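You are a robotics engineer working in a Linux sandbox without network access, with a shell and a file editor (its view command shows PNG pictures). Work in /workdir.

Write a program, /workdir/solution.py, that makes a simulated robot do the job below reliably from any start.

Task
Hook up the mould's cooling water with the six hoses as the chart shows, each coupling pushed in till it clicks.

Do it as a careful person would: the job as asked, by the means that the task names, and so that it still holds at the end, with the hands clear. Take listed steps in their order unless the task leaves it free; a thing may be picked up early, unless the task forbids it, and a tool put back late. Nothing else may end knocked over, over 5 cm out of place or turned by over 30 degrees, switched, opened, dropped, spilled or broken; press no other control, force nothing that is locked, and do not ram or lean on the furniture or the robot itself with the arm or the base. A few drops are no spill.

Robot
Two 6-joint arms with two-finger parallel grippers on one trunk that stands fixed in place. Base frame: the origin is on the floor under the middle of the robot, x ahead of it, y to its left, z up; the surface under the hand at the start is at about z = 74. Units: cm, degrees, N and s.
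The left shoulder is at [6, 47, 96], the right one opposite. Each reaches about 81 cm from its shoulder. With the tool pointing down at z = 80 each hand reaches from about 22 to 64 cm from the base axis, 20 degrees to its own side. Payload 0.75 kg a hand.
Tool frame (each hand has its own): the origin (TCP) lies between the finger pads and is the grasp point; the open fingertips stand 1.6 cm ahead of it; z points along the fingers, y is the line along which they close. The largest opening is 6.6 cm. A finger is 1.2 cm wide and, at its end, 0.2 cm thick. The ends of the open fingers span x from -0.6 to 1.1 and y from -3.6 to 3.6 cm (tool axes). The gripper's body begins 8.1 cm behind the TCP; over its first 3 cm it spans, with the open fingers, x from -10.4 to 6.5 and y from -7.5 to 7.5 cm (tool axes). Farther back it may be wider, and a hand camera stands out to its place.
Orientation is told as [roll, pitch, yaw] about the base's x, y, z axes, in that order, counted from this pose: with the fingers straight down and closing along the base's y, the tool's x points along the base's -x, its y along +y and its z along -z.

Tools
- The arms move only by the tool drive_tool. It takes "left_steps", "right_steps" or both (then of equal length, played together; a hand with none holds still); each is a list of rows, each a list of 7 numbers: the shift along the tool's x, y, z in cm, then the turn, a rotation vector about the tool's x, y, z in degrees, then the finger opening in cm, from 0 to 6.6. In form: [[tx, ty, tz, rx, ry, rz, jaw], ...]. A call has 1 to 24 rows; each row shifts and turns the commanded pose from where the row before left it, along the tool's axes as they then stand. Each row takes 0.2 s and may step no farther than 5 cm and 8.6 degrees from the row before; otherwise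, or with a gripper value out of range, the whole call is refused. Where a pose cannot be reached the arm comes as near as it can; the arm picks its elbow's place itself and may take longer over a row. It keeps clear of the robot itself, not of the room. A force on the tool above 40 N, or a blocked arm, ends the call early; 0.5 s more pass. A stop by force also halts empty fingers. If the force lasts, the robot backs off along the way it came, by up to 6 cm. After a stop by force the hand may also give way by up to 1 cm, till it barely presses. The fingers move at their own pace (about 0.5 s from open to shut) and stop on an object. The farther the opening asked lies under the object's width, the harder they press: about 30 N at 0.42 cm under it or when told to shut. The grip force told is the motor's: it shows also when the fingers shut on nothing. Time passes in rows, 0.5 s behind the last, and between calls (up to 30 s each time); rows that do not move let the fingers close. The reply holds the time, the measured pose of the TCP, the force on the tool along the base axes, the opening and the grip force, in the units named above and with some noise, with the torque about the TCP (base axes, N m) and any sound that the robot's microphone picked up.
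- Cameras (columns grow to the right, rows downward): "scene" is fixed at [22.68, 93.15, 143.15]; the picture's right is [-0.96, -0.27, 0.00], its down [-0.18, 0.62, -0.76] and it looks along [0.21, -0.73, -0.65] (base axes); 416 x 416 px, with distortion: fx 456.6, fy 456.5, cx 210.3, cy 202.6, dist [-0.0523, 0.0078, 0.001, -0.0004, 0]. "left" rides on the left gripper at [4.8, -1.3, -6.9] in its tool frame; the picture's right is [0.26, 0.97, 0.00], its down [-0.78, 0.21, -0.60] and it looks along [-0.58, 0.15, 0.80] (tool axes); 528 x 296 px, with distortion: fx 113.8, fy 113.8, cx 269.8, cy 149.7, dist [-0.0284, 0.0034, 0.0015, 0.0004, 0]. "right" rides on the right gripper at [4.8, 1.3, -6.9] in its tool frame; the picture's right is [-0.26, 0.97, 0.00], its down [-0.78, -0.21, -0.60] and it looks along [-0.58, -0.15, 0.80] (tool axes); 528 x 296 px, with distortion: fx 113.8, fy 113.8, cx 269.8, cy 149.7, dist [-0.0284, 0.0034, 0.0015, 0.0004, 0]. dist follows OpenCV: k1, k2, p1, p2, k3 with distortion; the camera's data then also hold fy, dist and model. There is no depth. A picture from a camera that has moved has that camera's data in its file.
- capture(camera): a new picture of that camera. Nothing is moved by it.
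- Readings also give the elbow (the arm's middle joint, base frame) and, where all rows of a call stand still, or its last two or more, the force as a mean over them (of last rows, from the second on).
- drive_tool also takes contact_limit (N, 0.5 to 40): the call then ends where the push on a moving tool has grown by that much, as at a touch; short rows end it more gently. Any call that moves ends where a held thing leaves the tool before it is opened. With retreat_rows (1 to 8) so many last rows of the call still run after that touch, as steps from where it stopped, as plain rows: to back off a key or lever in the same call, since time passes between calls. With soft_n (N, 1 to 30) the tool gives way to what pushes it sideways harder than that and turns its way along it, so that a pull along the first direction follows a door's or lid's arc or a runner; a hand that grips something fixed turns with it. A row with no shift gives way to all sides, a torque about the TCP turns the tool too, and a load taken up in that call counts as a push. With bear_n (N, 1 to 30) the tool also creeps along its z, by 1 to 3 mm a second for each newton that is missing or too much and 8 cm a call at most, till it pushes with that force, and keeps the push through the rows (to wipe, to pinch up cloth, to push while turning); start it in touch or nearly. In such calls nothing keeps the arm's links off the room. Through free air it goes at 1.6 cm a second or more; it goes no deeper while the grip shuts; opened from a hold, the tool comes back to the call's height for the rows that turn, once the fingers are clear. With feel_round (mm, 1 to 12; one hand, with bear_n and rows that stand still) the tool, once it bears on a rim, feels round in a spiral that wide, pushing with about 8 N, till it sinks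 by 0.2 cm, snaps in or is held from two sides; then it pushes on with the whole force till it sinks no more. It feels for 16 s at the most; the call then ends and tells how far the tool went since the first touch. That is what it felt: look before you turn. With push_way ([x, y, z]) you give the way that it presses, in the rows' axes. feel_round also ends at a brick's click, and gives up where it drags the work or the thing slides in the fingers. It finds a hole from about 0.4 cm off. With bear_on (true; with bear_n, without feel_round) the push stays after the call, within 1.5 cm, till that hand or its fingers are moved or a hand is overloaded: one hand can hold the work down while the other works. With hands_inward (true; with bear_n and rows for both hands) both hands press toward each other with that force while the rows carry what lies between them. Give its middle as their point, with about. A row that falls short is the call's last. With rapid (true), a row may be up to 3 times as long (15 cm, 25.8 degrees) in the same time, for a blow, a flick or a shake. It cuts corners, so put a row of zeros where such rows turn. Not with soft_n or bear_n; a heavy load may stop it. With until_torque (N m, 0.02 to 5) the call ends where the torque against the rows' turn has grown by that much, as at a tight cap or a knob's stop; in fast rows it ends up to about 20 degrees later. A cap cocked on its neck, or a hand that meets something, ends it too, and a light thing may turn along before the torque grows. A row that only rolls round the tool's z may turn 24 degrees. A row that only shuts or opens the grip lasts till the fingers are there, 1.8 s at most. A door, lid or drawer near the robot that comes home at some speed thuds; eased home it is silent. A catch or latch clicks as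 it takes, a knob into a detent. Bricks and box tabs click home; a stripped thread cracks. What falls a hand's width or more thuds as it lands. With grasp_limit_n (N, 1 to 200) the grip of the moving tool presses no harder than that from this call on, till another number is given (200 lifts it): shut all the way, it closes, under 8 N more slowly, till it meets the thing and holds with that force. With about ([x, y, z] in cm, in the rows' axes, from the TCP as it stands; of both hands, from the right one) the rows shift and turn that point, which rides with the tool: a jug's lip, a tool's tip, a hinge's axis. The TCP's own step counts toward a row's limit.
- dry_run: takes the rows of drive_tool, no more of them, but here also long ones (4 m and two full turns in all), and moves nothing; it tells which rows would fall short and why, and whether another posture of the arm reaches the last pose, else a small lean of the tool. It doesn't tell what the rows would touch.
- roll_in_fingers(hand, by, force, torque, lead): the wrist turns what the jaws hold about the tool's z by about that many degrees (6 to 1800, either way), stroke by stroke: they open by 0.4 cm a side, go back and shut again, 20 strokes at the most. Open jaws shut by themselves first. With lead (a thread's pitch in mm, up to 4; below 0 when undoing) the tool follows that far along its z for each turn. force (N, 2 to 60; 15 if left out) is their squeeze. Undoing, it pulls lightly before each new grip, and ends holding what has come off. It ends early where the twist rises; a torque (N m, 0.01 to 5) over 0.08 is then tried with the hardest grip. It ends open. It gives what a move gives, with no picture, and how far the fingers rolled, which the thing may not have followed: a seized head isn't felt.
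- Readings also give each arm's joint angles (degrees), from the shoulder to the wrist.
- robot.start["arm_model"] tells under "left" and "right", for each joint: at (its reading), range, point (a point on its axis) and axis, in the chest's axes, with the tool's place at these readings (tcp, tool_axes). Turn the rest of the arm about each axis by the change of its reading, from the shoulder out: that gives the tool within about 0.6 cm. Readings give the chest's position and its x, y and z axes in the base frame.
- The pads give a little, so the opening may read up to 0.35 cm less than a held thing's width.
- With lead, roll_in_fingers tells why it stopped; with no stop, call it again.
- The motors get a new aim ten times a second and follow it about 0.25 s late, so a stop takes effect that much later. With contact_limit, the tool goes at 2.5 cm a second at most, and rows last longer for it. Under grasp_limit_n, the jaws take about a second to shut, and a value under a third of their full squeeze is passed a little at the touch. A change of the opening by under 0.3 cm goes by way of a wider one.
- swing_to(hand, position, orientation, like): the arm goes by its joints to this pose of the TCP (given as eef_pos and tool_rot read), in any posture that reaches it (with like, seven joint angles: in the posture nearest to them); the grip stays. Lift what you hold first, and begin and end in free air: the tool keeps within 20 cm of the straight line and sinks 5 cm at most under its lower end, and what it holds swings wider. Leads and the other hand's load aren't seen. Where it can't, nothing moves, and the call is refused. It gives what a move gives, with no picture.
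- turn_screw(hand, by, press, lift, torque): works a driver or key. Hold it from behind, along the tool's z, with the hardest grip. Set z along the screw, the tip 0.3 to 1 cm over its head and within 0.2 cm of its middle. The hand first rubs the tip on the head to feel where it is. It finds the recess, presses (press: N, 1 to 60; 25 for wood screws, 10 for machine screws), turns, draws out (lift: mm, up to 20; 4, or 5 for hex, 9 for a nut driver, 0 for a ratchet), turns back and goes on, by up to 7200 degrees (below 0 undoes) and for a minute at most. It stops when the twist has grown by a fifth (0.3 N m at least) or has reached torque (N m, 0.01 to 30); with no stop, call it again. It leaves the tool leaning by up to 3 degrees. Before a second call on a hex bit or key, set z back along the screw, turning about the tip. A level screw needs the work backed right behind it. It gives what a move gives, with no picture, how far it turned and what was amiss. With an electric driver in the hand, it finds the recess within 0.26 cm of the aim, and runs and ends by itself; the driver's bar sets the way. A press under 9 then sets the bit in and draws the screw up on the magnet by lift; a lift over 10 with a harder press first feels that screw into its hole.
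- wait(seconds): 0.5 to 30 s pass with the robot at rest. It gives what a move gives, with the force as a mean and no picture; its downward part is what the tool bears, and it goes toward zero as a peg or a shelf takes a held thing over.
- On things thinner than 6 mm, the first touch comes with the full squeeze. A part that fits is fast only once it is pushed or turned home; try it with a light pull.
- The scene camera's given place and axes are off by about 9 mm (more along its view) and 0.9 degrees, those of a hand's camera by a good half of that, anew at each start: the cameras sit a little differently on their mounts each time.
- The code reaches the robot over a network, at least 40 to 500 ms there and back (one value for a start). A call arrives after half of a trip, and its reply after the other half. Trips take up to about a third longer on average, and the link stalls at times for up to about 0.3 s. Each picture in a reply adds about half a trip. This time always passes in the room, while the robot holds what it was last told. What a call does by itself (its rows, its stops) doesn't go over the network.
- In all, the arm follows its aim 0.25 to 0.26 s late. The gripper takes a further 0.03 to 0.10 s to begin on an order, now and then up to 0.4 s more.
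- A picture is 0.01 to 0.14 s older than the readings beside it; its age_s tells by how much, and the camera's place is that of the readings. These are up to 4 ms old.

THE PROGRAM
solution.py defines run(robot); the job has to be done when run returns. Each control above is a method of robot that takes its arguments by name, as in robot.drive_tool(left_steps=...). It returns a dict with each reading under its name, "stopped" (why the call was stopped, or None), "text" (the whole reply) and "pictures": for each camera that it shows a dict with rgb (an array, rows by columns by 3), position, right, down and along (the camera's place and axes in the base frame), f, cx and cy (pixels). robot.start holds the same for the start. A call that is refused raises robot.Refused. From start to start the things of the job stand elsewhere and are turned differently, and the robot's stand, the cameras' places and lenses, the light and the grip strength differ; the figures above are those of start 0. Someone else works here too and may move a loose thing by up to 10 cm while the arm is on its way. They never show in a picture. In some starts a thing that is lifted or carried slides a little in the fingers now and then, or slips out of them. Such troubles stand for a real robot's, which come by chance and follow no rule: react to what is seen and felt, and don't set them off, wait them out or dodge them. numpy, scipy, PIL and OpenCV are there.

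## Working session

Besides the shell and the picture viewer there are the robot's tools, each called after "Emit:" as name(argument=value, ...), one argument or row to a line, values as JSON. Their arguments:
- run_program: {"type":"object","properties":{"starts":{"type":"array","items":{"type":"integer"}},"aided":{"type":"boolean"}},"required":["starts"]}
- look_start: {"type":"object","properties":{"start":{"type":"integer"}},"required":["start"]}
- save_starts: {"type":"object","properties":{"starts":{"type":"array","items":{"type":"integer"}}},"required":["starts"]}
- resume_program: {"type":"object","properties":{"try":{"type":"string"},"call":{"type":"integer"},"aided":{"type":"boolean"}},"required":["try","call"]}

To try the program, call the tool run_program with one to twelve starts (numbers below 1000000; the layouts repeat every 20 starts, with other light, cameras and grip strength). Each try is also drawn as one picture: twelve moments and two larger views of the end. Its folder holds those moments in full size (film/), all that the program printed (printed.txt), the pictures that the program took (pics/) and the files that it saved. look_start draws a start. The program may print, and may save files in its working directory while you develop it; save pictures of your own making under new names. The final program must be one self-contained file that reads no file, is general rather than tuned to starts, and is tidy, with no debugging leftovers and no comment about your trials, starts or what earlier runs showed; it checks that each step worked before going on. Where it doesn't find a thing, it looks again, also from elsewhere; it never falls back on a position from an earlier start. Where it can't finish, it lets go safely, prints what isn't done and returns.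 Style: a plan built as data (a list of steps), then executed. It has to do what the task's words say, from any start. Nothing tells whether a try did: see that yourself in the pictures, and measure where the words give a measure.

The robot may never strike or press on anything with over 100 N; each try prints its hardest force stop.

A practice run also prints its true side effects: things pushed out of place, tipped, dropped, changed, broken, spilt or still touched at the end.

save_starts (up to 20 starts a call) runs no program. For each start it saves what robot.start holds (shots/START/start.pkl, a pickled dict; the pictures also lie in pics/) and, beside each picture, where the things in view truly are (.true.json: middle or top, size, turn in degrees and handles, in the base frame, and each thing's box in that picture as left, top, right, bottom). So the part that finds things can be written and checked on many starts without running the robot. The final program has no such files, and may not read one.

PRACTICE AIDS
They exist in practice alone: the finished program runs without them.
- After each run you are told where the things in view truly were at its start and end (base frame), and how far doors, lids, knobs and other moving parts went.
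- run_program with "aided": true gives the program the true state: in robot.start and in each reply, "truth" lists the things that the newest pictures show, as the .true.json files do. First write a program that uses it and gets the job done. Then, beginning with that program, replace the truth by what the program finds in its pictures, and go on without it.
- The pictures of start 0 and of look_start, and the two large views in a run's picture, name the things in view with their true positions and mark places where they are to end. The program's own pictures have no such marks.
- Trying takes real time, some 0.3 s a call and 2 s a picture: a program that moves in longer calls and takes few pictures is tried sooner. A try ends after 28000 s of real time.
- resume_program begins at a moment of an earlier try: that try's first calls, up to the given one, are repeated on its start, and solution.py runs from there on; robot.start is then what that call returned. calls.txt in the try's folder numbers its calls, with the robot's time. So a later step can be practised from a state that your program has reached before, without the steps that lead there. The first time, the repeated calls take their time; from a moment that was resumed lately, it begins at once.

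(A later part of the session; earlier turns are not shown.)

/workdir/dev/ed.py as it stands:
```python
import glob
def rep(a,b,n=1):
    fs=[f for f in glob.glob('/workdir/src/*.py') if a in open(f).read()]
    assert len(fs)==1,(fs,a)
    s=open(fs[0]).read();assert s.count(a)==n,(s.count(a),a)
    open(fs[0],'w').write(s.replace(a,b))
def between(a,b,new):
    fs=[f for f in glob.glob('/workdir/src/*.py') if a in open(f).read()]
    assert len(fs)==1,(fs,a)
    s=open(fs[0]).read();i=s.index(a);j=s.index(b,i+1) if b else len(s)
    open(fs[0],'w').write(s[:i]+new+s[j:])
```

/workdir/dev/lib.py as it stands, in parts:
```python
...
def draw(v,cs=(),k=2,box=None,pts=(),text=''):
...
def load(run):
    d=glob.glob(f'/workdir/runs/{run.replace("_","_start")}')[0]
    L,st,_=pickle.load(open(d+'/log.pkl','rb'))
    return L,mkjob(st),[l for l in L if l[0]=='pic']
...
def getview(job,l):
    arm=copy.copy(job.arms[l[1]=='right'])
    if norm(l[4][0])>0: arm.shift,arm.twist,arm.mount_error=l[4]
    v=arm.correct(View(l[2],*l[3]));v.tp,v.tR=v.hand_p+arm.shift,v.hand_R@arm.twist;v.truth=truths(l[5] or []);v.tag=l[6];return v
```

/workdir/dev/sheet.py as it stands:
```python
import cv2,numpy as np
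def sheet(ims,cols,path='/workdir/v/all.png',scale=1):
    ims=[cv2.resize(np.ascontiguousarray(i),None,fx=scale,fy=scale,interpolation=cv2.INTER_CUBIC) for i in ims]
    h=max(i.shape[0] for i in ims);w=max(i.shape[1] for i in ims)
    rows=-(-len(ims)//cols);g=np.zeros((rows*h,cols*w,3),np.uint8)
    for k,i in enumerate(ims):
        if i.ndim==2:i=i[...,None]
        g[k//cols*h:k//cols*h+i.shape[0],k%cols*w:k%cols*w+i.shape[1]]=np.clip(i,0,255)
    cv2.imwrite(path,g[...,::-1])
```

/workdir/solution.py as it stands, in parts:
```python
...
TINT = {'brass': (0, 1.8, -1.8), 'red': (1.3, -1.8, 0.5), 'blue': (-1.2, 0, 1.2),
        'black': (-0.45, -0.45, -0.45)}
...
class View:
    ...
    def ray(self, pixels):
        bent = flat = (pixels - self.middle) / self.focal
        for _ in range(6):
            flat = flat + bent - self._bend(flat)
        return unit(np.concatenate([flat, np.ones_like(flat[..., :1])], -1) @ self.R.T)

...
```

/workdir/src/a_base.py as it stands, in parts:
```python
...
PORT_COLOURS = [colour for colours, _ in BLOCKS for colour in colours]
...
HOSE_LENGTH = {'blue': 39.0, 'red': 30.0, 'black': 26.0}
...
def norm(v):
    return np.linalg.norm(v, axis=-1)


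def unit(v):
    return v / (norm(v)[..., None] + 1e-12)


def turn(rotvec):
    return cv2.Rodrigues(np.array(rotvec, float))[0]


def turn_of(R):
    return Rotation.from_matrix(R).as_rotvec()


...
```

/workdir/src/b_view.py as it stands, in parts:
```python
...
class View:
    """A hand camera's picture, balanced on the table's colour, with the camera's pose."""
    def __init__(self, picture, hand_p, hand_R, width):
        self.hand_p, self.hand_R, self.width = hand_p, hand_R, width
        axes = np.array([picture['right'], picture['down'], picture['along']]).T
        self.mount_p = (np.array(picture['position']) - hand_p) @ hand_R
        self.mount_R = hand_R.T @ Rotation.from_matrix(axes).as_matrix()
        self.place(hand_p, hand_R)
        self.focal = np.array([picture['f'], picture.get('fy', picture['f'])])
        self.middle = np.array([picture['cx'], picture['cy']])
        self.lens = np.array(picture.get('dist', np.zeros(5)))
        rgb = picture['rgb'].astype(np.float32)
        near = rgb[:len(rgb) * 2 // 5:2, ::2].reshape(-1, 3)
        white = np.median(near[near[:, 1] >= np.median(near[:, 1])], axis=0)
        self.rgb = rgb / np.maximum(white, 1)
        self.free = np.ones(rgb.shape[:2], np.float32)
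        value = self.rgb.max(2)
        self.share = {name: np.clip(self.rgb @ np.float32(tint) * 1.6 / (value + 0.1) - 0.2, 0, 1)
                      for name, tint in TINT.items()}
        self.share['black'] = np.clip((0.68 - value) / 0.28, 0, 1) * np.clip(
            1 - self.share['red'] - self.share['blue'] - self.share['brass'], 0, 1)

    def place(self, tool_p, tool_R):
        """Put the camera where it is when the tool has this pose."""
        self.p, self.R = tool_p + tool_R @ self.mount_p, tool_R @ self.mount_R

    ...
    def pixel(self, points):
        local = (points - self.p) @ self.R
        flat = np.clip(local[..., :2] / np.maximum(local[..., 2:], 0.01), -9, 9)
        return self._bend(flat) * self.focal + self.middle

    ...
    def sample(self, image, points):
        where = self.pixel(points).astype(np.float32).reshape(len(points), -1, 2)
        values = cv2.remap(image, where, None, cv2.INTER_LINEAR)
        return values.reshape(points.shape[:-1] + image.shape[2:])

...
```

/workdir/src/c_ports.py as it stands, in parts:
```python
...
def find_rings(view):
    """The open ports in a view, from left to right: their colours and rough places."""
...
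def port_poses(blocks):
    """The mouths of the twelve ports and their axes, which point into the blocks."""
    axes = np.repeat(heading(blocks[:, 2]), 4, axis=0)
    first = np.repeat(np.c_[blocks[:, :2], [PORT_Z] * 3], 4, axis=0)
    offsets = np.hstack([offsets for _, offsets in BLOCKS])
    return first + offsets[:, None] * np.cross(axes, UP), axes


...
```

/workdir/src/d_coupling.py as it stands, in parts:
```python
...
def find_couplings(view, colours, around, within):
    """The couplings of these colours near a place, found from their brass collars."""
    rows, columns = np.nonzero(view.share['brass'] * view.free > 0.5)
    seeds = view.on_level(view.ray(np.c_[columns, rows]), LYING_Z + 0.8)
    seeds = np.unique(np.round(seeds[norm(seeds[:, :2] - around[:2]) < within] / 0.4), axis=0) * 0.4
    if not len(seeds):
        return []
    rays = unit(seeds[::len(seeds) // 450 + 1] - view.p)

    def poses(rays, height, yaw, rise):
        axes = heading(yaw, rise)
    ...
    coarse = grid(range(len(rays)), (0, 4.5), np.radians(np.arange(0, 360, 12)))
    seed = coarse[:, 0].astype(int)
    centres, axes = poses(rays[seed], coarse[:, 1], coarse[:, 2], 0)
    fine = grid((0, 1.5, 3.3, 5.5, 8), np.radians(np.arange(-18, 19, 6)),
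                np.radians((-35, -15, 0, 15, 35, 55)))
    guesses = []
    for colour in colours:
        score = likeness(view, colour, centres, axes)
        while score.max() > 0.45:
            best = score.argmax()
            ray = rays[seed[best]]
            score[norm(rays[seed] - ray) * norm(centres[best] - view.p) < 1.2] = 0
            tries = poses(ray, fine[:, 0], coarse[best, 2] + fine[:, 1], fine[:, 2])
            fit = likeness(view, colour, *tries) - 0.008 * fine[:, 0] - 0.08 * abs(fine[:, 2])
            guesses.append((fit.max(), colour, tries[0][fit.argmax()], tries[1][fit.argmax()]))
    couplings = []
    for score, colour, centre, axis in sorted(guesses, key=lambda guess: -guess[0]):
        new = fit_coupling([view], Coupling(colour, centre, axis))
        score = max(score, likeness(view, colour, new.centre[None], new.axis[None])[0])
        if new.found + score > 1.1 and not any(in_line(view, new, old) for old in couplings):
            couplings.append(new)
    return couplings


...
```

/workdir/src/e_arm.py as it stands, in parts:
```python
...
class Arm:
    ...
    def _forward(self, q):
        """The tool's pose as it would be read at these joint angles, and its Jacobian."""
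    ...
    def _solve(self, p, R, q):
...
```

View /workdir/v/all.png

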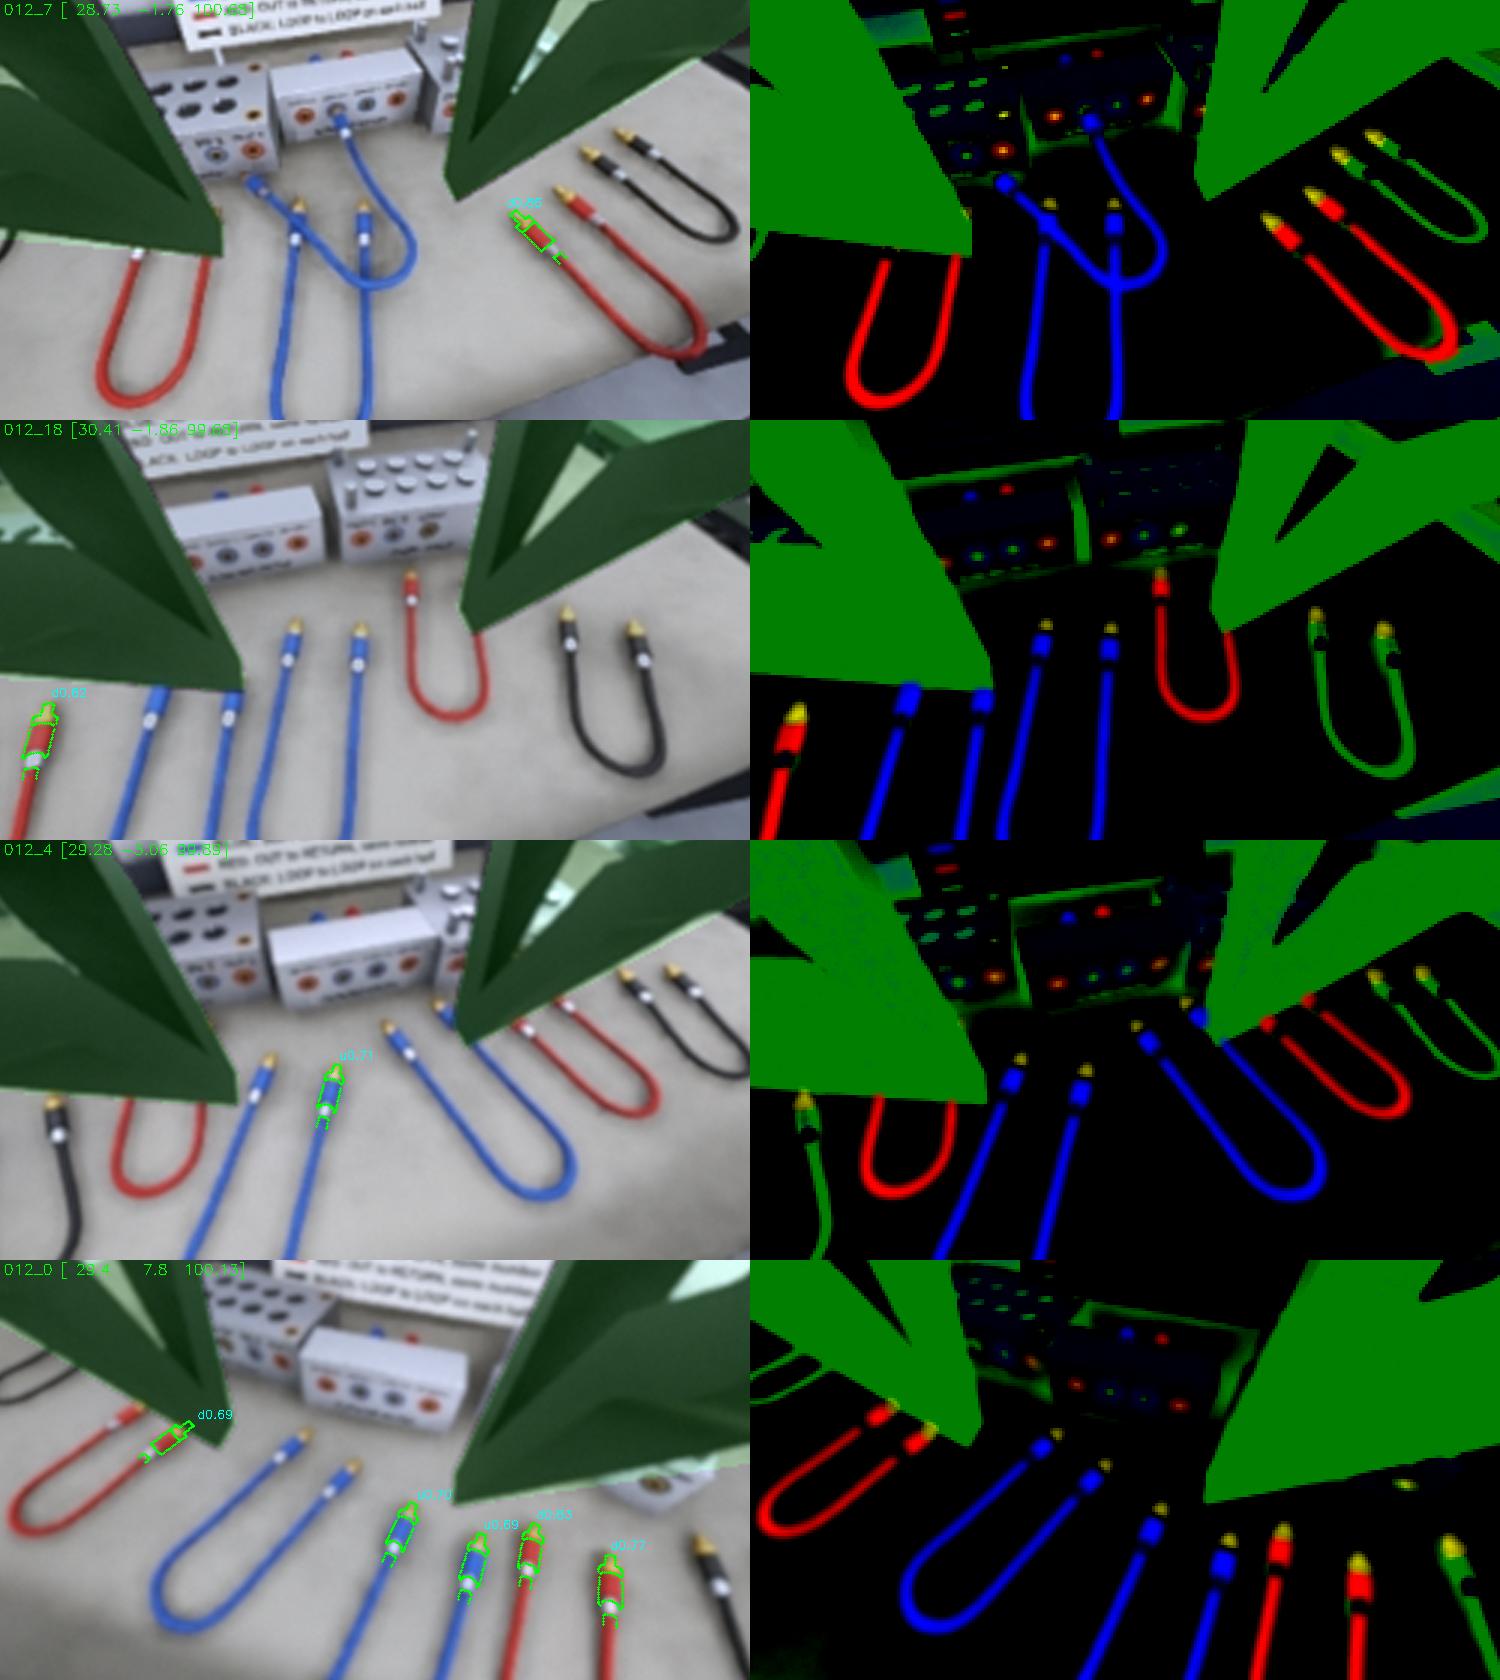

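```bash
cd /workdir/dev && python3 - <<'E'
from ed import *
rep("""        self.share = {name: np.clip(self.rgb @ np.float32(tint) * 1.6 / (value + 0.1) - 0.2, 0, 1)
                      for name, tint in TINT.items()}
""","""        self.share = {name: np.clip(self.rgb @ np.float32(TINT[name]) * gain / (value + 0.1) - 0.25,
                                    0, 1) for name, gain in dict(brass=3, red=1.6, blue=1.6).items()}
""")
rep("view.share['brass'] * view.free > 0.5","view.share['brass'] * view.free > 0.3")
rep("while score.max() > 0.45:","while score.max() > 0.38:")
rep("""        if new.found + score > 1.1 and""","""        new.like = score  #DEV
        if new.found + score > 0.9 and""")
E
cat > t7.py <<'E'
from lib import *
import collections
runs=sys.argv[1:]
ims=[];stat=collections.defaultdict(list)
for run in runs:
    L,job,P=load(run)
    for i,l in enumerate(P):
        if l[6]!='look_over' and i not in(0,1,5,6): continue
        v=getview(job,l);t=time.time()
        cs=find_couplings(v,HOSE_LENGTH,v.tp+[11,0,0],24)
        T=[(c,a) for c,a in v.truth]
        vis=[(c,a) for c,a in T if norm(c[:2]+1.2*a[:2]-v.tp[:2]-[11,0])<22 and v.sample(v.free,c+np.outer([-3,0,1,3],a)).min()>.9]
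        bad=0
        for c,a in vis:
            m=[k for k in cs if norm(np.cross(c-v.p,unit(k.centre-v.p)))<1.6 and k.axis[:2]@a[:2]>0]
            if m: k=m[0];stat['ok'].append((k.like,k.found,k.centre[2]-c[2],np.degrees(np.arcsin(k.axis[2])-np.arcsin(a[2]))))
            else: print('miss',run,i,c,a);bad=1
        for k in cs:
            if not any(norm(np.cross(c-v.p,unit(k.centre-v.p)))<1.6 and k.axis[:2]@a[:2]>0 for c,a in T): print('false',run,i,k,round(k.like,2));bad=1
        stat['t'].append(time.time()-t)
        if bad: ims.append(draw(v,cs,2,(90,280,120,410),text=f'{run} {i}'))
ok=np.array(stat['ok']);print(len(ok),np.percentile(ok,[0,3,10,50,90,100],axis=0).T,np.percentile(ok[:,0]+ok[:,1],[0,1,3,10]),np.mean(stat['t']))
if ims: sheet(ims[:12],3)
E
python3 t7.py 012_0 012_4 012_7 012_18
```

```text
false 012_0 5 a(41.84 -32.32 75.47 y1 r-3 f0.92) 0.96
false 012_0 5 a(41.91 -25.09 75.50 y1 r-3 f0.93) 0.96
false 012_0 6 a(41.63 -25.62 75.37 y-3 r-4 f0.85) 0.91
false 012_0 6 a(41.57 -32.60 75.43 y-3 r-4 f0.83) 0.88
false 012_0 6 a(40.43 -32.52 75.62 y-178 r5 f0.51) 0.42
miss 012_0 15 [45.5 17.9 74.9] [ 0.92 -0.39  0.  ]
miss 012_0 15 [43.8 12.7 74.9] [ 0.96 -0.28  0.02]
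miss 012_0 15 [46.9 11.  75.9] [ 1.    0.   -0.03]
miss 012_0 16 [43.8 12.7 74.9] [ 0.96 -0.28  0.02]
miss 012_0 16 [46.   8.8 74.9] [ 0.81 -0.59 -0.03]
miss 012_0 16 [46.9 11.  75.9] [ 1.    0.   -0.03]
false 012_0 18 a(41.87 -25.58 75.26 y-3 r-2 f0.84) 0.88
miss 012_0 23 [47.1 11.  75.4] [ 1.    0.05 -0.03]
miss 012_0 25 [47.2 12.2 77.1] [1.   0.07 0.02]
miss 012_0 25 [45.9 13.8 75.3] [ 0.71  0.66 -0.24]
miss 012_0 25 [47.1 11.  75.4] [ 1.    0.05 -0.03]
miss 012_0 26 [47.1 11.  75.4] [ 1.    0.05 -0.03]
miss 012_0 31 [46.  14.  75.2] [ 0.75  0.63 -0.21]
false 012_0 31 a(51.87 14.12 74.75 y-129 r-12 f0.58) 0.39
miss 012_0 33 [47.2 12.3 77. ] [1.   0.02 0.03]
miss 012_0 33 [46.  14.  75.2] [ 0.75  0.63 -0.21]
miss 012_0 33 [47.2 10.5 75.6] [1.   0.   0.02]
false 012_0 34 a(50.52 11.98 76.44 y139 r-0 f0.47) 0.51
miss 012_0 37 [46.  14.  75.2] [ 0.75  0.63 -0.21]
miss 012_0 39 [47.2 12.3 77. ] [1.   0.03 0.03]
miss 012_0 39 [46.  14.  75.2] [ 0.75  0.63 -0.21]
miss 012_0 39 [47.2 10.5 75.6] [1.   0.   0.02]
miss 012_0 43 [46.  14.  75.2] [ 0.75  0.63 -0.21]
miss 012_0 45 [47.2 12.3 77. ] [1.   0.03 0.03]
miss 012_0 45 [46.  14.  75.2] [ 0.75  0.63 -0.21]
miss 012_0 45 [47.2 10.5 75.6] [1.   0.   0.02]
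false 012_0 46 a(50.37 11.99 76.78 y130 r-8 f0.47) 0.52
miss 012_0 51 [50.6 27.9 74.9] [ 0.99 -0.14  0.02]
miss 012_0 52 [49.5 30.9 75.1] [ 0.84  0.52 -0.14]
miss 012_4 0 [42.7 29.8 74.9] [0.94 0.34 0.  ]
miss 012_4 0 [45.1 23.  74.9] [0.94 0.34 0.  ]
false 012_4 0 a(44.87 26.64 74.95 y15 r-8 f0.86) 0.91
false 012_4 0 a(41.94 33.20 76.73 y17 r-11 f0.88) 0.93
false 012_4 0 d(51.95 12.50 72.95 y28 r39 f0.71) 0.83
miss 012_4 1 [42.7 29.8 74.9] [0.94 0.34 0.  ]
miss 012_4 1 [45.1 23.  74.9] [0.94 0.34 0.  ]
miss 012_4 1 [51.5 15.8 74.9] [ 0.99 -0.1   0.  ]
miss 012_4 1 [50.8  8.6 74.9] [ 1.   -0.09  0.  ]
miss 012_4 1 [40.9 -3.4 74.9] [ 0.89 -0.45  0.  ]
false 012_4 1 u(45.58 -10.04 74.47 y10 r-4 f0.75) 0.91
false 012_4 1 a(45.16 24.39 75.81 y21 r-1 f0.94) 0.88
false 012_4 1 u(41.57 -1.65 74.73 y-26 r-3 f0.74) 0.83
false 012_4 1 d(51.32 10.38 75.02 y-4 r-1 f0.84) 0.81
false 012_4 1 d(52.15 17.64 74.99 y-4 r0 f0.83) 0.82
false 012_4 1 a(55.73 16.74 75.46 y148 r-27 f0.41) 0.53
false 012_4 5 a(44.14 -44.85 75.49 y-10 r-3 f0.79) 0.87
false 012_4 5 a(42.95 -51.79 75.52 y-11 r-3 f0.73) 0.85
miss 012_4 11 [45.1 23.  74.9] [0.94 0.34 0.  ]
miss 012_4 11 [51.5 15.8 74.9] [ 0.99 -0.1   0.  ]
miss 012_4 11 [50.8  8.6 74.9] [ 1.   -0.09  0.  ]
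false 012_4 11 d(51.34 10.21 75.00 y-4 r1 f0.80) 0.77
false 012_4 11 d(52.73 17.85 74.42 y-5 r6 f0.80) 0.74
false 012_4 11 a(56.30 16.62 75.43 y138 r-40 f0.42) 0.51
false 012_4 13 a(49.13 -17.36 77.60 y-161 r-28 f0.50) 0.45
miss 012_4 26 [45.1 23.  74.9] [0.94 0.34 0.  ]
miss 012_4 26 [51.5 15.8 74.9] [ 0.99 -0.1   0.  ]
miss 012_4 26 [50.8  8.6 74.9] [ 1.   -0.09  0.  ]
false 012_4 26 d(50.67 16.98 76.46 y-3 r1 f0.83) 0.78
false 012_4 26 d(51.31 10.19 75.05 y-4 r3 f0.83) 0.74
false 012_4 26 a(56.04 16.77 75.37 y143 r-31 f0.39) 0.55
miss 012_4 27 [46.9 -9.5 75. ] [ 0.96  0.27 -0.09]
false 012_4 33 a(50.47 -13.67 75.76 y-157 r-41 f0.55) 0.4
false 012_4 36 a(49.35 -12.77 77.95 y137 r-26 f0.43) 0.5
false 012_4 43 a(48.67 -32.08 75.89 y-159 r-40 f0.44) 0.52
false 012_4 48 a(48.61 -32.32 75.90 y-163 r-36 f0.44) 0.51
false 012_4 48 a(50.65 -12.65 75.39 y-161 r-21 f0.45) 0.47
miss 012_4 49 [48.2 -8.9 75.2] [ 0.95 -0.24 -0.19]
false 012_4 50 a(43.93 -44.65 74.96 y-11 r-1 f0.63) 0.73
false 012_4 50 a(48.69 -32.15 75.93 y-162 r-41 f0.54) 0.46
false 012_4 51 a(43.81 -44.35 75.53 y-14 r-4 f0.76) 0.86
false 012_4 51 a(49.57 -32.75 74.82 y-171 r-31 f0.49) 0.49
miss 012_7 0 [59.6 41.  74.9] [0.96 0.29 0.  ]
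miss 012_7 0 [61.7 34.2 74.9] [0.95 0.31 0.  ]
false 012_7 0 a(63.16 32.06 75.12 y17 r3 f0.72) 0.74
false 012_7 0 d(47.88 13.61 75.41 y-13 r3 f0.84) 0.93
false 012_7 0 a(59.51 39.08 76.30 y15 r0 f0.69) 0.74
miss 012_7 1 [45.8  9.  74.9] [ 0.98 -0.21  0.  ]
miss 012_7 1 [42.6 -7.2 74.9] [ 0.96 -0.28  0.  ]
false 012_7 1 u(41.33 -8.33 76.21 y-19 r-3 f0.72) 0.85
false 012_7 1 d(45.42 7.40 74.91 y-13 r-2 f0.80) 0.84
false 012_7 1 u(44.22 -2.09 74.82 y-18 r3 f0.60) 0.61
false 012_7 5 a(42.20 -38.15 76.79 y12 r-7 f0.81) 0.96
false 012_7 5 a(44.50 -45.19 75.38 y12 r-0 f0.78) 0.93
false 012_7 6 a(42.14 -36.56 76.37 y34 r23 f0.75) 0.84
miss 012_7 15 [55.8 -8.  78. ] [1.   0.02 0.07]
miss 012_7 16 [51.   3.9 75.2] [ 0.86  0.48 -0.17]
miss 012_7 16 [55.8 -8.  78. ] [1.   0.02 0.07]
miss 012_7 17 [55.8 -8.  78. ] [1.   0.02 0.07]
miss 012_7 21 [51.2  6.  75.1] [ 0.85  0.51 -0.12]
miss 012_7 21 [55.8 -8.  78. ] [1.   0.02 0.05]
miss 012_7 22 [45.8  9.  74.9] [ 0.98 -0.21  0.  ]
miss 012_7 22 [44.7 -0.1 74.9] [ 0.96 -0.28  0.  ]
miss 012_7 22 [51.2  6.  75.1] [ 0.85  0.51 -0.12]
false 012_7 22 d(45.35 7.42 74.89 y-13 r-1 f0.82) 0.78
false 012_7 22 u(41.93 -1.08 77.88 y-18 r-1 f0.53) 0.41
miss 012_7 23 [55.8 -8.  78. ] [1.   0.02 0.05]
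miss 012_7 26 [55.8 -8.  78. ] [1.   0.02 0.05]
miss 012_7 27 [45.8  9.  74.9] [ 0.98 -0.21  0.  ]
miss 012_7 27 [44.7 -0.1 74.9] [ 0.96 -0.28  0.  ]
miss 012_7 27 [51.2  6.  75.1] [ 0.85  0.51 -0.12]
false 012_7 27 d(45.23 7.43 74.98 y-12 r-3 f0.79) 0.8
false 012_7 27 u(43.29 -9.83 73.45 y-12 r30 f0.67) 0.58
false 012_7 27 u(40.40 -0.44 80.07 y-17 r-4 f0.50) 0.43
miss 012_7 28 [55.8 -8.  78. ] [1.   0.02 0.05]
miss 012_7 32 [55.8 -8.  78. ] [1.   0.02 0.05]
miss 012_7 33 [44.7 -0.1 74.9] [ 0.96 -0.28  0.  ]
miss 012_7 33 [51.2  6.  75.1] [ 0.85  0.51 -0.12]
miss 012_7 34 [55.8 -8.  78. ] [1.   0.02 0.05]
miss 012_7 40 [45.9  9.3 74.9] [ 0.98 -0.17  0.  ]
miss 012_7 40 [50.7  3.3 74.9] [0.94 0.34 0.  ]
miss 012_7 40 [48.1  6.4 75. ] [ 0.72  0.69 -0.09]
false 012_7 40 d(45.47 7.51 75.70 y-22 r30 f0.69) 0.77
false 012_7 40 u(46.93 4.65 75.97 y41 r-6 f0.66) 0.61
false 012_7 40 u(49.86 1.43 75.41 y18 r-1 f0.68) 0.5
miss 012_7 41 [51.9 -7.4 74.9] [1.   0.09 0.  ]
miss 012_7 41 [55.5 -8.1 77.8] [0.99 0.07 0.14]
miss 012_7 47 [52.6 -7.5 74.9] [1.   0.05 0.  ]
miss 012_7 47 [56.4 -7.9 78.2] [1. 0. 0.]
false 012_7 47 a(55.00 -5.94 76.47 y173 r-4 f0.58) 0.39
miss 012_7 50 [56.3 -7.8 78.2] [ 1.   -0.03  0.  ]
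miss 012_18 0 [61.6 48.7 74.9] [ 0.84 -0.54  0.  ]
miss 012_18 0 [57.7 42.6 74.9] [ 0.84 -0.54  0.  ]
miss 012_18 0 [42.5 32.4 74.9] [1.   0.02 0.  ]
miss 012_18 0 [42.6 25.2 74.9] [1.   0.02 0.  ]
false 012_18 0 d(44.10 26.90 74.46 y0 r-1 f0.79) 0.9
false 012_18 0 d(44.00 34.11 74.65 y1 r-2 f0.83) 0.89
false 012_18 0 u(44.85 17.09 74.47 y-15 r-2 f0.70) 0.82
false 012_18 0 a(64.38 51.25 75.31 y-33 r2 f0.70) 0.78
false 012_18 0 a(59.60 44.71 75.48 y-32 r0 f0.69) 0.8
false 012_18 0 a(61.76 41.90 75.05 y78 r-5 f0.53) 0.56
false 012_18 5 a(35.29 -34.23 75.26 y-31 r0 f0.95) 0.98
false 012_18 5 a(39.20 -28.00 74.97 y-32 r3 f0.95) 0.97
false 012_18 6 a(34.96 -33.87 75.60 y-34 r-3 f0.79) 0.84
false 012_18 6 a(38.68 -27.97 75.53 y-33 r-3 f0.76) 0.84
false 012_18 10 a(53.06 -14.46 75.77 y-169 r-45 f0.52) 0.43
false 012_18 13 a(39.05 -27.93 75.42 y-34 r-4 f0.80) 0.85
false 012_18 18 a(39.06 -27.95 75.40 y-34 r-4 f0.80) 0.89
false 012_18 23 a(39.07 -27.90 75.52 y-35 r-4 f0.79) 0.88
false 012_18 28 a(39.02 -27.88 75.54 y-35 r-4 f0.81) 0.9
miss 012_18 31 [ 51.  -15.4  74.9] [ 0.87 -0.48  0.  ]
false 012_18 31 a(39.06 -27.87 75.53 y-35 r-4 f0.81) 0.88
false 012_18 31 a(52.04 -15.41 77.39 y-160 r-16 f0.49) 0.59
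false 012_18 36 a(39.06 -27.92 75.49 y-35 r-4 f0.82) 0.89
false 012_18 36 a(52.42 -15.65 76.99 y148 r-45 f0.39) 0.52
false 012_18 41 a(39.06 -27.85 75.64 y-35 r-3 f0.84) 0.89
false 012_18 41 a(53.99 -18.64 74.55 y-174 r-52 f0.43) 0.51
false 012_18 46 a(39.04 -27.87 75.54 y-35 r-4 f0.79) 0.89
false 012_18 46 d(51.29 -16.69 73.60 y64 r39 f0.53) 0.57
false 012_18 46 a(53.06 -14.56 76.27 y-158 r-40 f0.49) 0.48
326 [[  0.35   0.45   0.51   0.71   0.94   0.99]
 [  0.4    0.48   0.55   0.71   0.87   0.99]
 [ -2.86  -1.08  -0.74  -0.05   2.11   5.2 ]
 [-13.86  -9.56  -7.21  -2.53   5.99  64.24]] [0.91 0.94 0.96 1.07] 0.6156078504056347
```

```bash
cd /workdir/dev && cat > t8.py <<'E'
from lib import *
out={}
for run in sys.argv[1:]:
    L,job,P=load(run);obs=[]
    for i,l in enumerate(P):
        if l[6]=='sight': continue
        v=getview(job,l)
        cs=[c for c in find_couplings(v,HOSE_LENGTH,v.tp+[8,0,0],28) if c.like+c.found>1.35]
        pr=[]
        for k in cs:
            m=[(norm(np.cross(c-v.p,unit(k.centre-v.p))),tuple(c)) for c,a in v.truth if k.axis[:2]@a[:2]>.85]
            m.sort()
            if m and m[0][0]<3.2: pr.append((v.pixel(k.centre),np.array(m[0][1])))
        if len(pr)>1:
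            arm=job.arms[l[1]=='right'];v.rgb=v.free=v.share=None
            obs.append((i,l[1],vars(v),pr,arm._solve(v.hand_p,v.hand_R,arm.home_q)))
    out[run]=obs
pickle.dump(out,open('obs.pkl','wb'))
E
python3 t8.py 012_0 012_4 012_7 012_18
cat > t9.py <<'E'
from lib import *
out=pickle.load(open('obs.pkl','rb'))
for run,obs in out.items():
    L,job,P=load(run)
    for arm in job.arms:
        O=[]
        for i,s,d,pr,q in obs:
            if s==arm.side: v=View.__new__(View);vars(v).update(d);O.append((i,v,np.array([p[0] for p in pr]),np.array([p[1] for p in pr]),q))
        def res(x,model):
            r=[]
            for i,v,px,X,q in O:
                p,R=v.hand_p,v.hand_R
                if model: p,R,_=arm._forward(q+x[6:])
                p=p+x[:3];R=R@turn(x[3:6]);v.place(p-R@arm.mount_error,R);r.append((v.pixel(X)-px).ravel())
            return r
        for model in(0,1):
            x=least_squares(lambda x:np.r_[np.hstack(res(x,model)),x/np.r_[[.5]*3,[.05]*9]],np.r_[arm.shift,turn_of(arm.twist),[0]*6],loss='soft_l1').x
            r=res(x,model)
            print(run,arm.side[0],model,len(O),'med',np.median(abs(np.hstack(r))).round(2),x[:3],np.degrees(x[3:6]),np.degrees(x[6:]) if model else (arm.shift,np.degrees(turn_of(arm.twist))), np.array([np.median(abs(a)) for a in r[:5]]).round(1))
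E
python3 t9.py
```

```text
012_0 l 0 41 med 1.0 [0.07 0.26 0.16] [ 2.24  1.67 -2.29] (array([ 0.23, -0.04, -0.12]), array([ 0.81,  1.29, -2.09])) [2.5 0.7 1.8 4.7 4.8]
012_0 l 1 41 med 0.3 [-0.04  0.16 -0.27] [ 0.56 -0.64 -0.25] [-0.69 -0.74  0.48  2.17 -0.43  0.25] [0.5 0.1 0.3 0.8 0.3]
012_0 r 0 4 med 0.43 [-0.53  0.32 -0.54] [-0.95 -3.51 -3.24] (array([-0.23,  0.04,  0.08]), array([-1.05, -1.19, -2.91])) [0.5 1.1 0.2 0.3]
012_0 r 1 4 med 0.14 [-0.    0.01 -0.06] [-0.16 -0.78 -1.21] [ 0.57 -0.    0.24 -0.97 -1.21 -1.21] [0.1 0.2 0.2 0.1]
012_4 l 0 6 med 1.07 [0.82 1.97 0.24] [0.38 4.29 0.67] (array([ 0.34,  0.7 , -0.44]), array([-3.22,  2.12, -1.27])) [8.9 1.3 1.6 4.1 0.6]
012_4 l 1 6 med 0.15 [ 0.42  0.68 -0.11] [-0.26 -0.03  0.88] [-1.03  0.84 -1.21  2.6   2.15 -0.88] [4.7 0.1 0.3 0.2 0. ]
012_4 r 0 30 med 0.8 [ 0.22  0.01 -0.1 ] [ 1.59 -0.5  -1.75] (array([-0.34, -0.7 ,  0.32]), array([ 0.45, -0.13, -2.13])) [1.7 0.6 1.8 6.4 1.2]
012_4 r 1 30 med 0.28 [0.31 0.21 0.09] [-0.05  0.67 -0.31] [ 0.32  0.44 -0.25 -1.59  0.86 -0.33] [0.3 0.3 0.1 0.3 0.4]
012_7 l 0 9 med 1.08 [0.6  0.17 0.32] [-0.99 -1.06 -1.53] (array([ 0.04, -0.08,  0.22]), array([ 0.02, -1.4 ,  0.1 ])) [2.9 0.7 1.2 3.3 0.6]
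012_7 l 1 9 med 0.15 [ 0.26 -0.05 -0.01] [ 0.18 -0.04 -1.01] [ 0.56  0.34 -0.26 -2.42  0.87  1.01] [0.1 0.1 0.2 0.1 0. ]
012_7 r 0 36 med 0.81 [ 0.47 -0.23 -0.21] [ 1.34 -0.5  -3.73] (array([-0.04,  0.08,  0.04]), array([ 0.99, -1.14, -4.14])) [1.1 0.5 1.3 4.4 0.8]
012_7 r 1 36 med 0.25 [0.65 0.2  0.05] [ 0.17 -0.23 -1.59] [ 0.25  0.16  0.27 -0.94  0.88 -1.45] [0.4 0.2 0.3 0.4 0.2]
012_18 l 0 6 med 1.49 [ 0.73  1.06 -0.46] [-2.5   1.46 -1.29] (array([ 0.55,  0.53, -0.16]), array([-3.27,  0.56, -1.68])) [5.6 1.2 2.4 2.6 0.6]
012_18 l 1 6 med 0.14 [ 1.11 -0.07  0.11] [-0.27 -0.37 -0.3 ] [-0.59  0.18  0.18  1.21  2.64  0.3 ] [0.2 0.1 0.2 0.1 0.1]
012_18 r 0 22 med 0.35 [0.21 0.27 0.07] [ 0.69 -1.03 -2.79] (array([-0.55, -0.53,  0.18]), array([-0.27, -1.01, -3.22])) [0.3 1.2 1.5 3.6 0.2]
012_18 r 1 22 med 0.15 [ 0.09 -0.21  0.1 ] [-0.31 -0.45 -1.2 ] [ 0.49  0.41 -0.33 -1.04 -0.05 -1.21] [0.2 0.1 0.2 0.3 0.3]
```

```bash
cd /workdir/dev && cat > t10.py <<'E'
from lib import *
out={}
for run in sys.argv[1:]:
    L,job,P=load(run);S=[]
    for i,l in enumerate(P[:10]):
        arm=job.arms[l[1]=='right']
        v=getview(job,l);rings=find_rings(v)
        pr={}
        for col,pl in rings:
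            off=norm(np.cross(job.mouths-v.p,unit(pl-v.p)));k=off.argmin()
            if off[k]<2.05 and (col=='red')==(PORT_COLOURS[k]=='red'): pr[int(k)]=v.pixel(pl)
        print(run,i,len(rings),sorted(pr))
        v.rgb=v.free=v.share=None
        S.append((i,l[1],vars(v),pr,arm._solve(v.hand_p,v.hand_R,arm.home_q)))
    out[run]=S
pickle.dump(out,open('rings.pkl','wb'))
E
python3 t10.py 012_0 012_4 012_7 012_18 | tr '\n' ';'
cat > t11.py <<'E'
from lib import *
obs=pickle.load(open('obs.pkl','rb'));rg=pickle.load(open('rings.pkl','rb'))
def mk(d): v=View.__new__(View);vars(v).update(d);return v
for name,use,sj,sh,sv,stcp in(('old',0,1e-4,[.6]*3+[.05]*3,[.2,.2,.25]+[.009]*3,9),('j',0,1,[.2]*3+[.006]*3,[.1]*3+[.003]*3,9),('j+tcp',0,1,[.2]*3+[.006]*3,[.1]*3+[.003]*3,.8),('j+tcp+ov',1,1,[.2]*3+[.006]*3,[.1]*3+[.003]*3,.8),('tight',1,1,[.2]*3+[.006]*3,[.04]*3+[.0015]*3,.8)):
  for run in rg:
    L,job,P=load(run)
    S=[(int(s=='right'),mk(d),pr,q) for i,s,d,pr,q in rg[run] if len(pr)>1 and (use or i%5>1)]
    spread=np.r_[np.tile(np.radians([.7,.7,.7,2,2,2])*sj,2),np.tile(sh,2),np.tile(sv,len(S))]
    def place(x,h,v,q,k=None):
        E=x[9:].reshape(-1,6);arm=job.arms[h];p,R,_=arm._forward(q+E[h]);e=E[2+h]+(0 if k is None else E[4+k]);d=p-v.hand_p
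        R=R@turn(e[3:]);v.place(p+(e[:3] if name=='old' else R@e[:3])-R@arm.mount_error,R);return d
    def mis(x):
        M=port_poses(x[:9].reshape(3,3))[0];r=[x[9:]/spread]
        for k,(h,v,pr,q) in enumerate(S):
            r.append(place(x,h,v,q,k)/stcp);r.append((v.pixel(M[list(pr)])-list(pr.values())).ravel()/.25)
        return np.hstack(r)
    x=np.r_[np.c_[job.mouths[::4,:2],np.arctan2(job.axes[::4,1],job.axes[::4,0])].ravel(),0*spread]
    x=least_squares(mis,x,x_scale='jac',loss='soft_l1',f_scale=4,max_nfev=20).x
    s=f'{name} {run} sd{mis(x).std():.2f}'
    for h in(0,1):
        e=[]
        for i,sd,d,pr,q in obs[run]:
            if (sd=='right')==h:
                v=mk(d);place(x,h,v,q);e.append(np.median([norm(np.cross(X-v.p,v.ray(px))) for px,X in pr]))
        s+=f' | {np.degrees(x[9+6*h:15+6*h]).round(1)} err {np.percentile(e,[50,90,100]).round(1)}'
    print(s)
E
python3 t11.py
```

```text
012_0 0 3 [];012_0 1 2 [4, 11];012_0 2 8 [4, 5, 6, 8, 9, 10, 11];012_0 3 9 [1, 2, 3, 4, 5, 6, 7, 8, 9];012_0 4 9 [0, 1, 2, 3, 4, 5, 6, 7, 8];012_0 5 2 [3, 6];012_0 6 2 [11];012_0 7 12 [0, 1, 2, 3, 4, 5, 6, 7, 8, 9, 10, 11];012_0 8 9 [2, 4, 5, 6, 7, 8, 9, 10, 11];012_0 9 7 [5, 6, 7, 8, 9, 10, 11];012_4 0 2 [];012_4 1 3 [2, 9];012_4 2 10 [0, 1, 2, 3, 4, 5, 6, 7, 8, 9];012_4 3 6 [0, 1, 2, 3, 4, 5];012_4 4 4 [0, 1, 2, 3];012_4 5 0 [];012_4 6 2 [4, 8];012_4 7 11 [0, 1, 2, 3, 5, 6, 8, 9, 10];012_4 8 12 [0, 1, 2, 3, 4, 5, 6, 7, 8, 9, 10, 11];012_4 9 10 [1, 2, 4, 5, 6, 7, 8, 9, 10, 11];012_7 0 1 [4];012_7 1 1 [10];012_7 2 11 [0, 1, 2, 3, 5, 6, 7, 8, 9, 10];012_7 3 9 [0, 1, 2, 3, 4, 5, 6, 7];012_7 4 6 [0, 1, 2, 3, 5, 6];012_7 5 0 [];012_7 6 3 [4, 7, 8];012_7 7 12 [0, 1, 2, 3, 5, 6, 8, 9, 10, 11];012_7 8 12 [0, 1, 2, 3, 4, 5, 6, 7, 8, 9, 10, 11];012_7 9 10 [2, 3, 4, 5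, 6, 7, 8, 9, 10, 11];012_18 0 2 [7];012_18 1 3 [3, 4];012_18 2 9 [3, 5, 6, 8, 9, 10, 11];012_18 3 10 [0, 1, 2, 3, 4, 5, 6, 7, 8, 9];012_18 4 8 [0, 1, 2, 3, 4, 5, 6, 7];012_18 5 0 [];012_18 6 2 [7, 8];012_18 7 12 [0, 1, 2, 3, 5, 6, 8, 9, 10, 11];012_18 8 9 [3, 4, 5, 6, 7, 8, 9, 10, 11];012_18 9 8 [4, 5, 6, 7, 8, 9, 10, 11];old 012_0 sd0.30 | [-0. -0. -0.  0. -0.  0.] err [0.8 1.1 1.5] | [-0.  0.  0. -0. -0. -0.] err [0.7 0.7 0.7]
old 012_4 sd0.39 | [-0.  0. -0.  0.  0.  0.] err [1.6 2.3 2.8] | [ 0. -0.  0. -0.  0. -0.] err [0.6 0.8 1.2]
old 012_7 sd0.24 | [ 0. -0. -0. -0. -0. -0.] err [1.5 1.8 2.2] | [ 0.  0.  0. -0.  0. -0.] err [0.5 0.7 0.9]
old 012_18 sd0.32 | [-0.  0. -0.  0.  0.  0.] err [0.7 1.7 2.6] | [ 0. -0.  0. -0.  0. -0.] err [0.8 1.  1.1]
j 012_0 sd0.26 | [-0.8 -0.4  0.1  2.2 -0.8  0.3] err [0.3 0.3 0.4] | [ 0.2 -0.1  0.2 -1.1 -1.3 -2.4] err [0.3 0.3 0.3]
j 012_4 sd0.28 | [-1.2  0.3 -0.1  2.8  2.2 -1.2] err [0.8 2.3 3.8] | [ 0.8 -0.1  0.3 -1.3  1.  -0.7] err [0.6 0.7 0.7]
j 012_7 sd0.22 | [ 0.4  0.   0.  -2.   0.5  1.7] err [0.4 0.4 0.4] | [ 0.3  0.2 -0.  -1.3  1.  -2.9] err [0.4 0.5 0.6]
j 012_18 sd0.28 | [-1.1  0.1  0.1  1.1  2.5  0.4] err [0.7 0.8 0.9] | [ 0.7 -0.1  0.  -0.9  0.  -2.2] err [0.4 0.6 0.6]
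j+tcp 012_0 sd0.28 | [-0.7 -0.3 -0.   2.1 -0.8  0.2] err [0.4 0.4 0.5] | [ 0.1 -0.2  0.4 -1.1 -1.2 -2.3] err [0.4 0.4 0.4]
j+tcp 012_4 sd0.37 | [-0.9  0.5 -0.4  2.6  2.1 -1.2] err [0.7 2.2 3.6] | [ 0.6 -0.2  0.5 -1.2  1.  -0.6] err [0.7 0.8 1. ]
j+tcp 012_7 sd0.23 | [ 0.4  0.   0.1 -2.   0.5  1.8] err [0.4 0.5 0.5] | [ 0.4  0.2 -0.  -1.3  1.  -2.9] err [0.4 0.5 0.6]
j+tcp 012_18 sd0.37 | [-0.7  0.3 -0.3  1.   2.4  0.4] err [0.6 0.6 0.7] | [ 0.5 -0.3  0.4 -0.8  0.1 -2.1] err [0.5 0.6 0.7]
j+tcp+ov 012_0 sd1.29 | [-0.6 -0.2 -0.1  2.2 -0.9  0.4] err [0.6 0.7 0.7] | [-0.4 -0.5  0.6 -0.1 -0.8 -3.4] err [0.4 0.5 0.6]
j+tcp+ov 012_4 sd1.26 | [-0.1  0.5 -0.1  0.7  2.4  1.2] err [1.7 2.6 3.4] | [ 0.7 -0.2  0.5 -1.5  1.1 -0.6] err [0.8 0.9 1.2]
j+tcp+ov 012_7 sd0.23 | [ 0.4 -0.   0.1 -2.   0.5  1.8] err [0.4 0.5 0.5] | [ 0.3  0.2 -0.1 -1.2  1.  -3. ] err [0.4 0.5 0.6]
j+tcp+ov 012_18 sd0.36 | [-0.7  0.4 -0.3  0.9  2.5  0.5] err [0.6 0.7 0.7] | [ 0.5 -0.3  0.4 -0.8  0.1 -2.1] err [0.5 0.6 0.7]
tight 012_0 sd1.41 | [-0.6 -0.4  0.2  2.3 -0.9  0.3] err [0.6 0.8 0.8] | [-0.5 -0.3  0.6 -0.2 -0.7 -3.3] err [0.3 0.6 0.6]
tight 012_4 sd1.66 | [-0.1  0.7 -0.1  0.8  2.5  1.5] err [2.  2.7 3.5] | [ 1.1  0.   0.4 -1.6  1.3 -0.4] err [0.9 1.1 1.2]
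tight 012_7 sd0.25 | [ 0.5 -0.1  0.3 -2.2  0.6  2. ] err [0.4 0.5 0.5] | [ 0.4  0.2  0.  -1.2  1.  -3.1] err [0.4 0.5 0.6]
tight 012_18 sd0.40 | [-0.7  0.2 -0.   1.   2.4  0.5] err [0.6 0.7 0.7] | [ 0.6 -0.2  0.3 -0.8  0.  -2.2] err [0.5 0.6 0.6]
```

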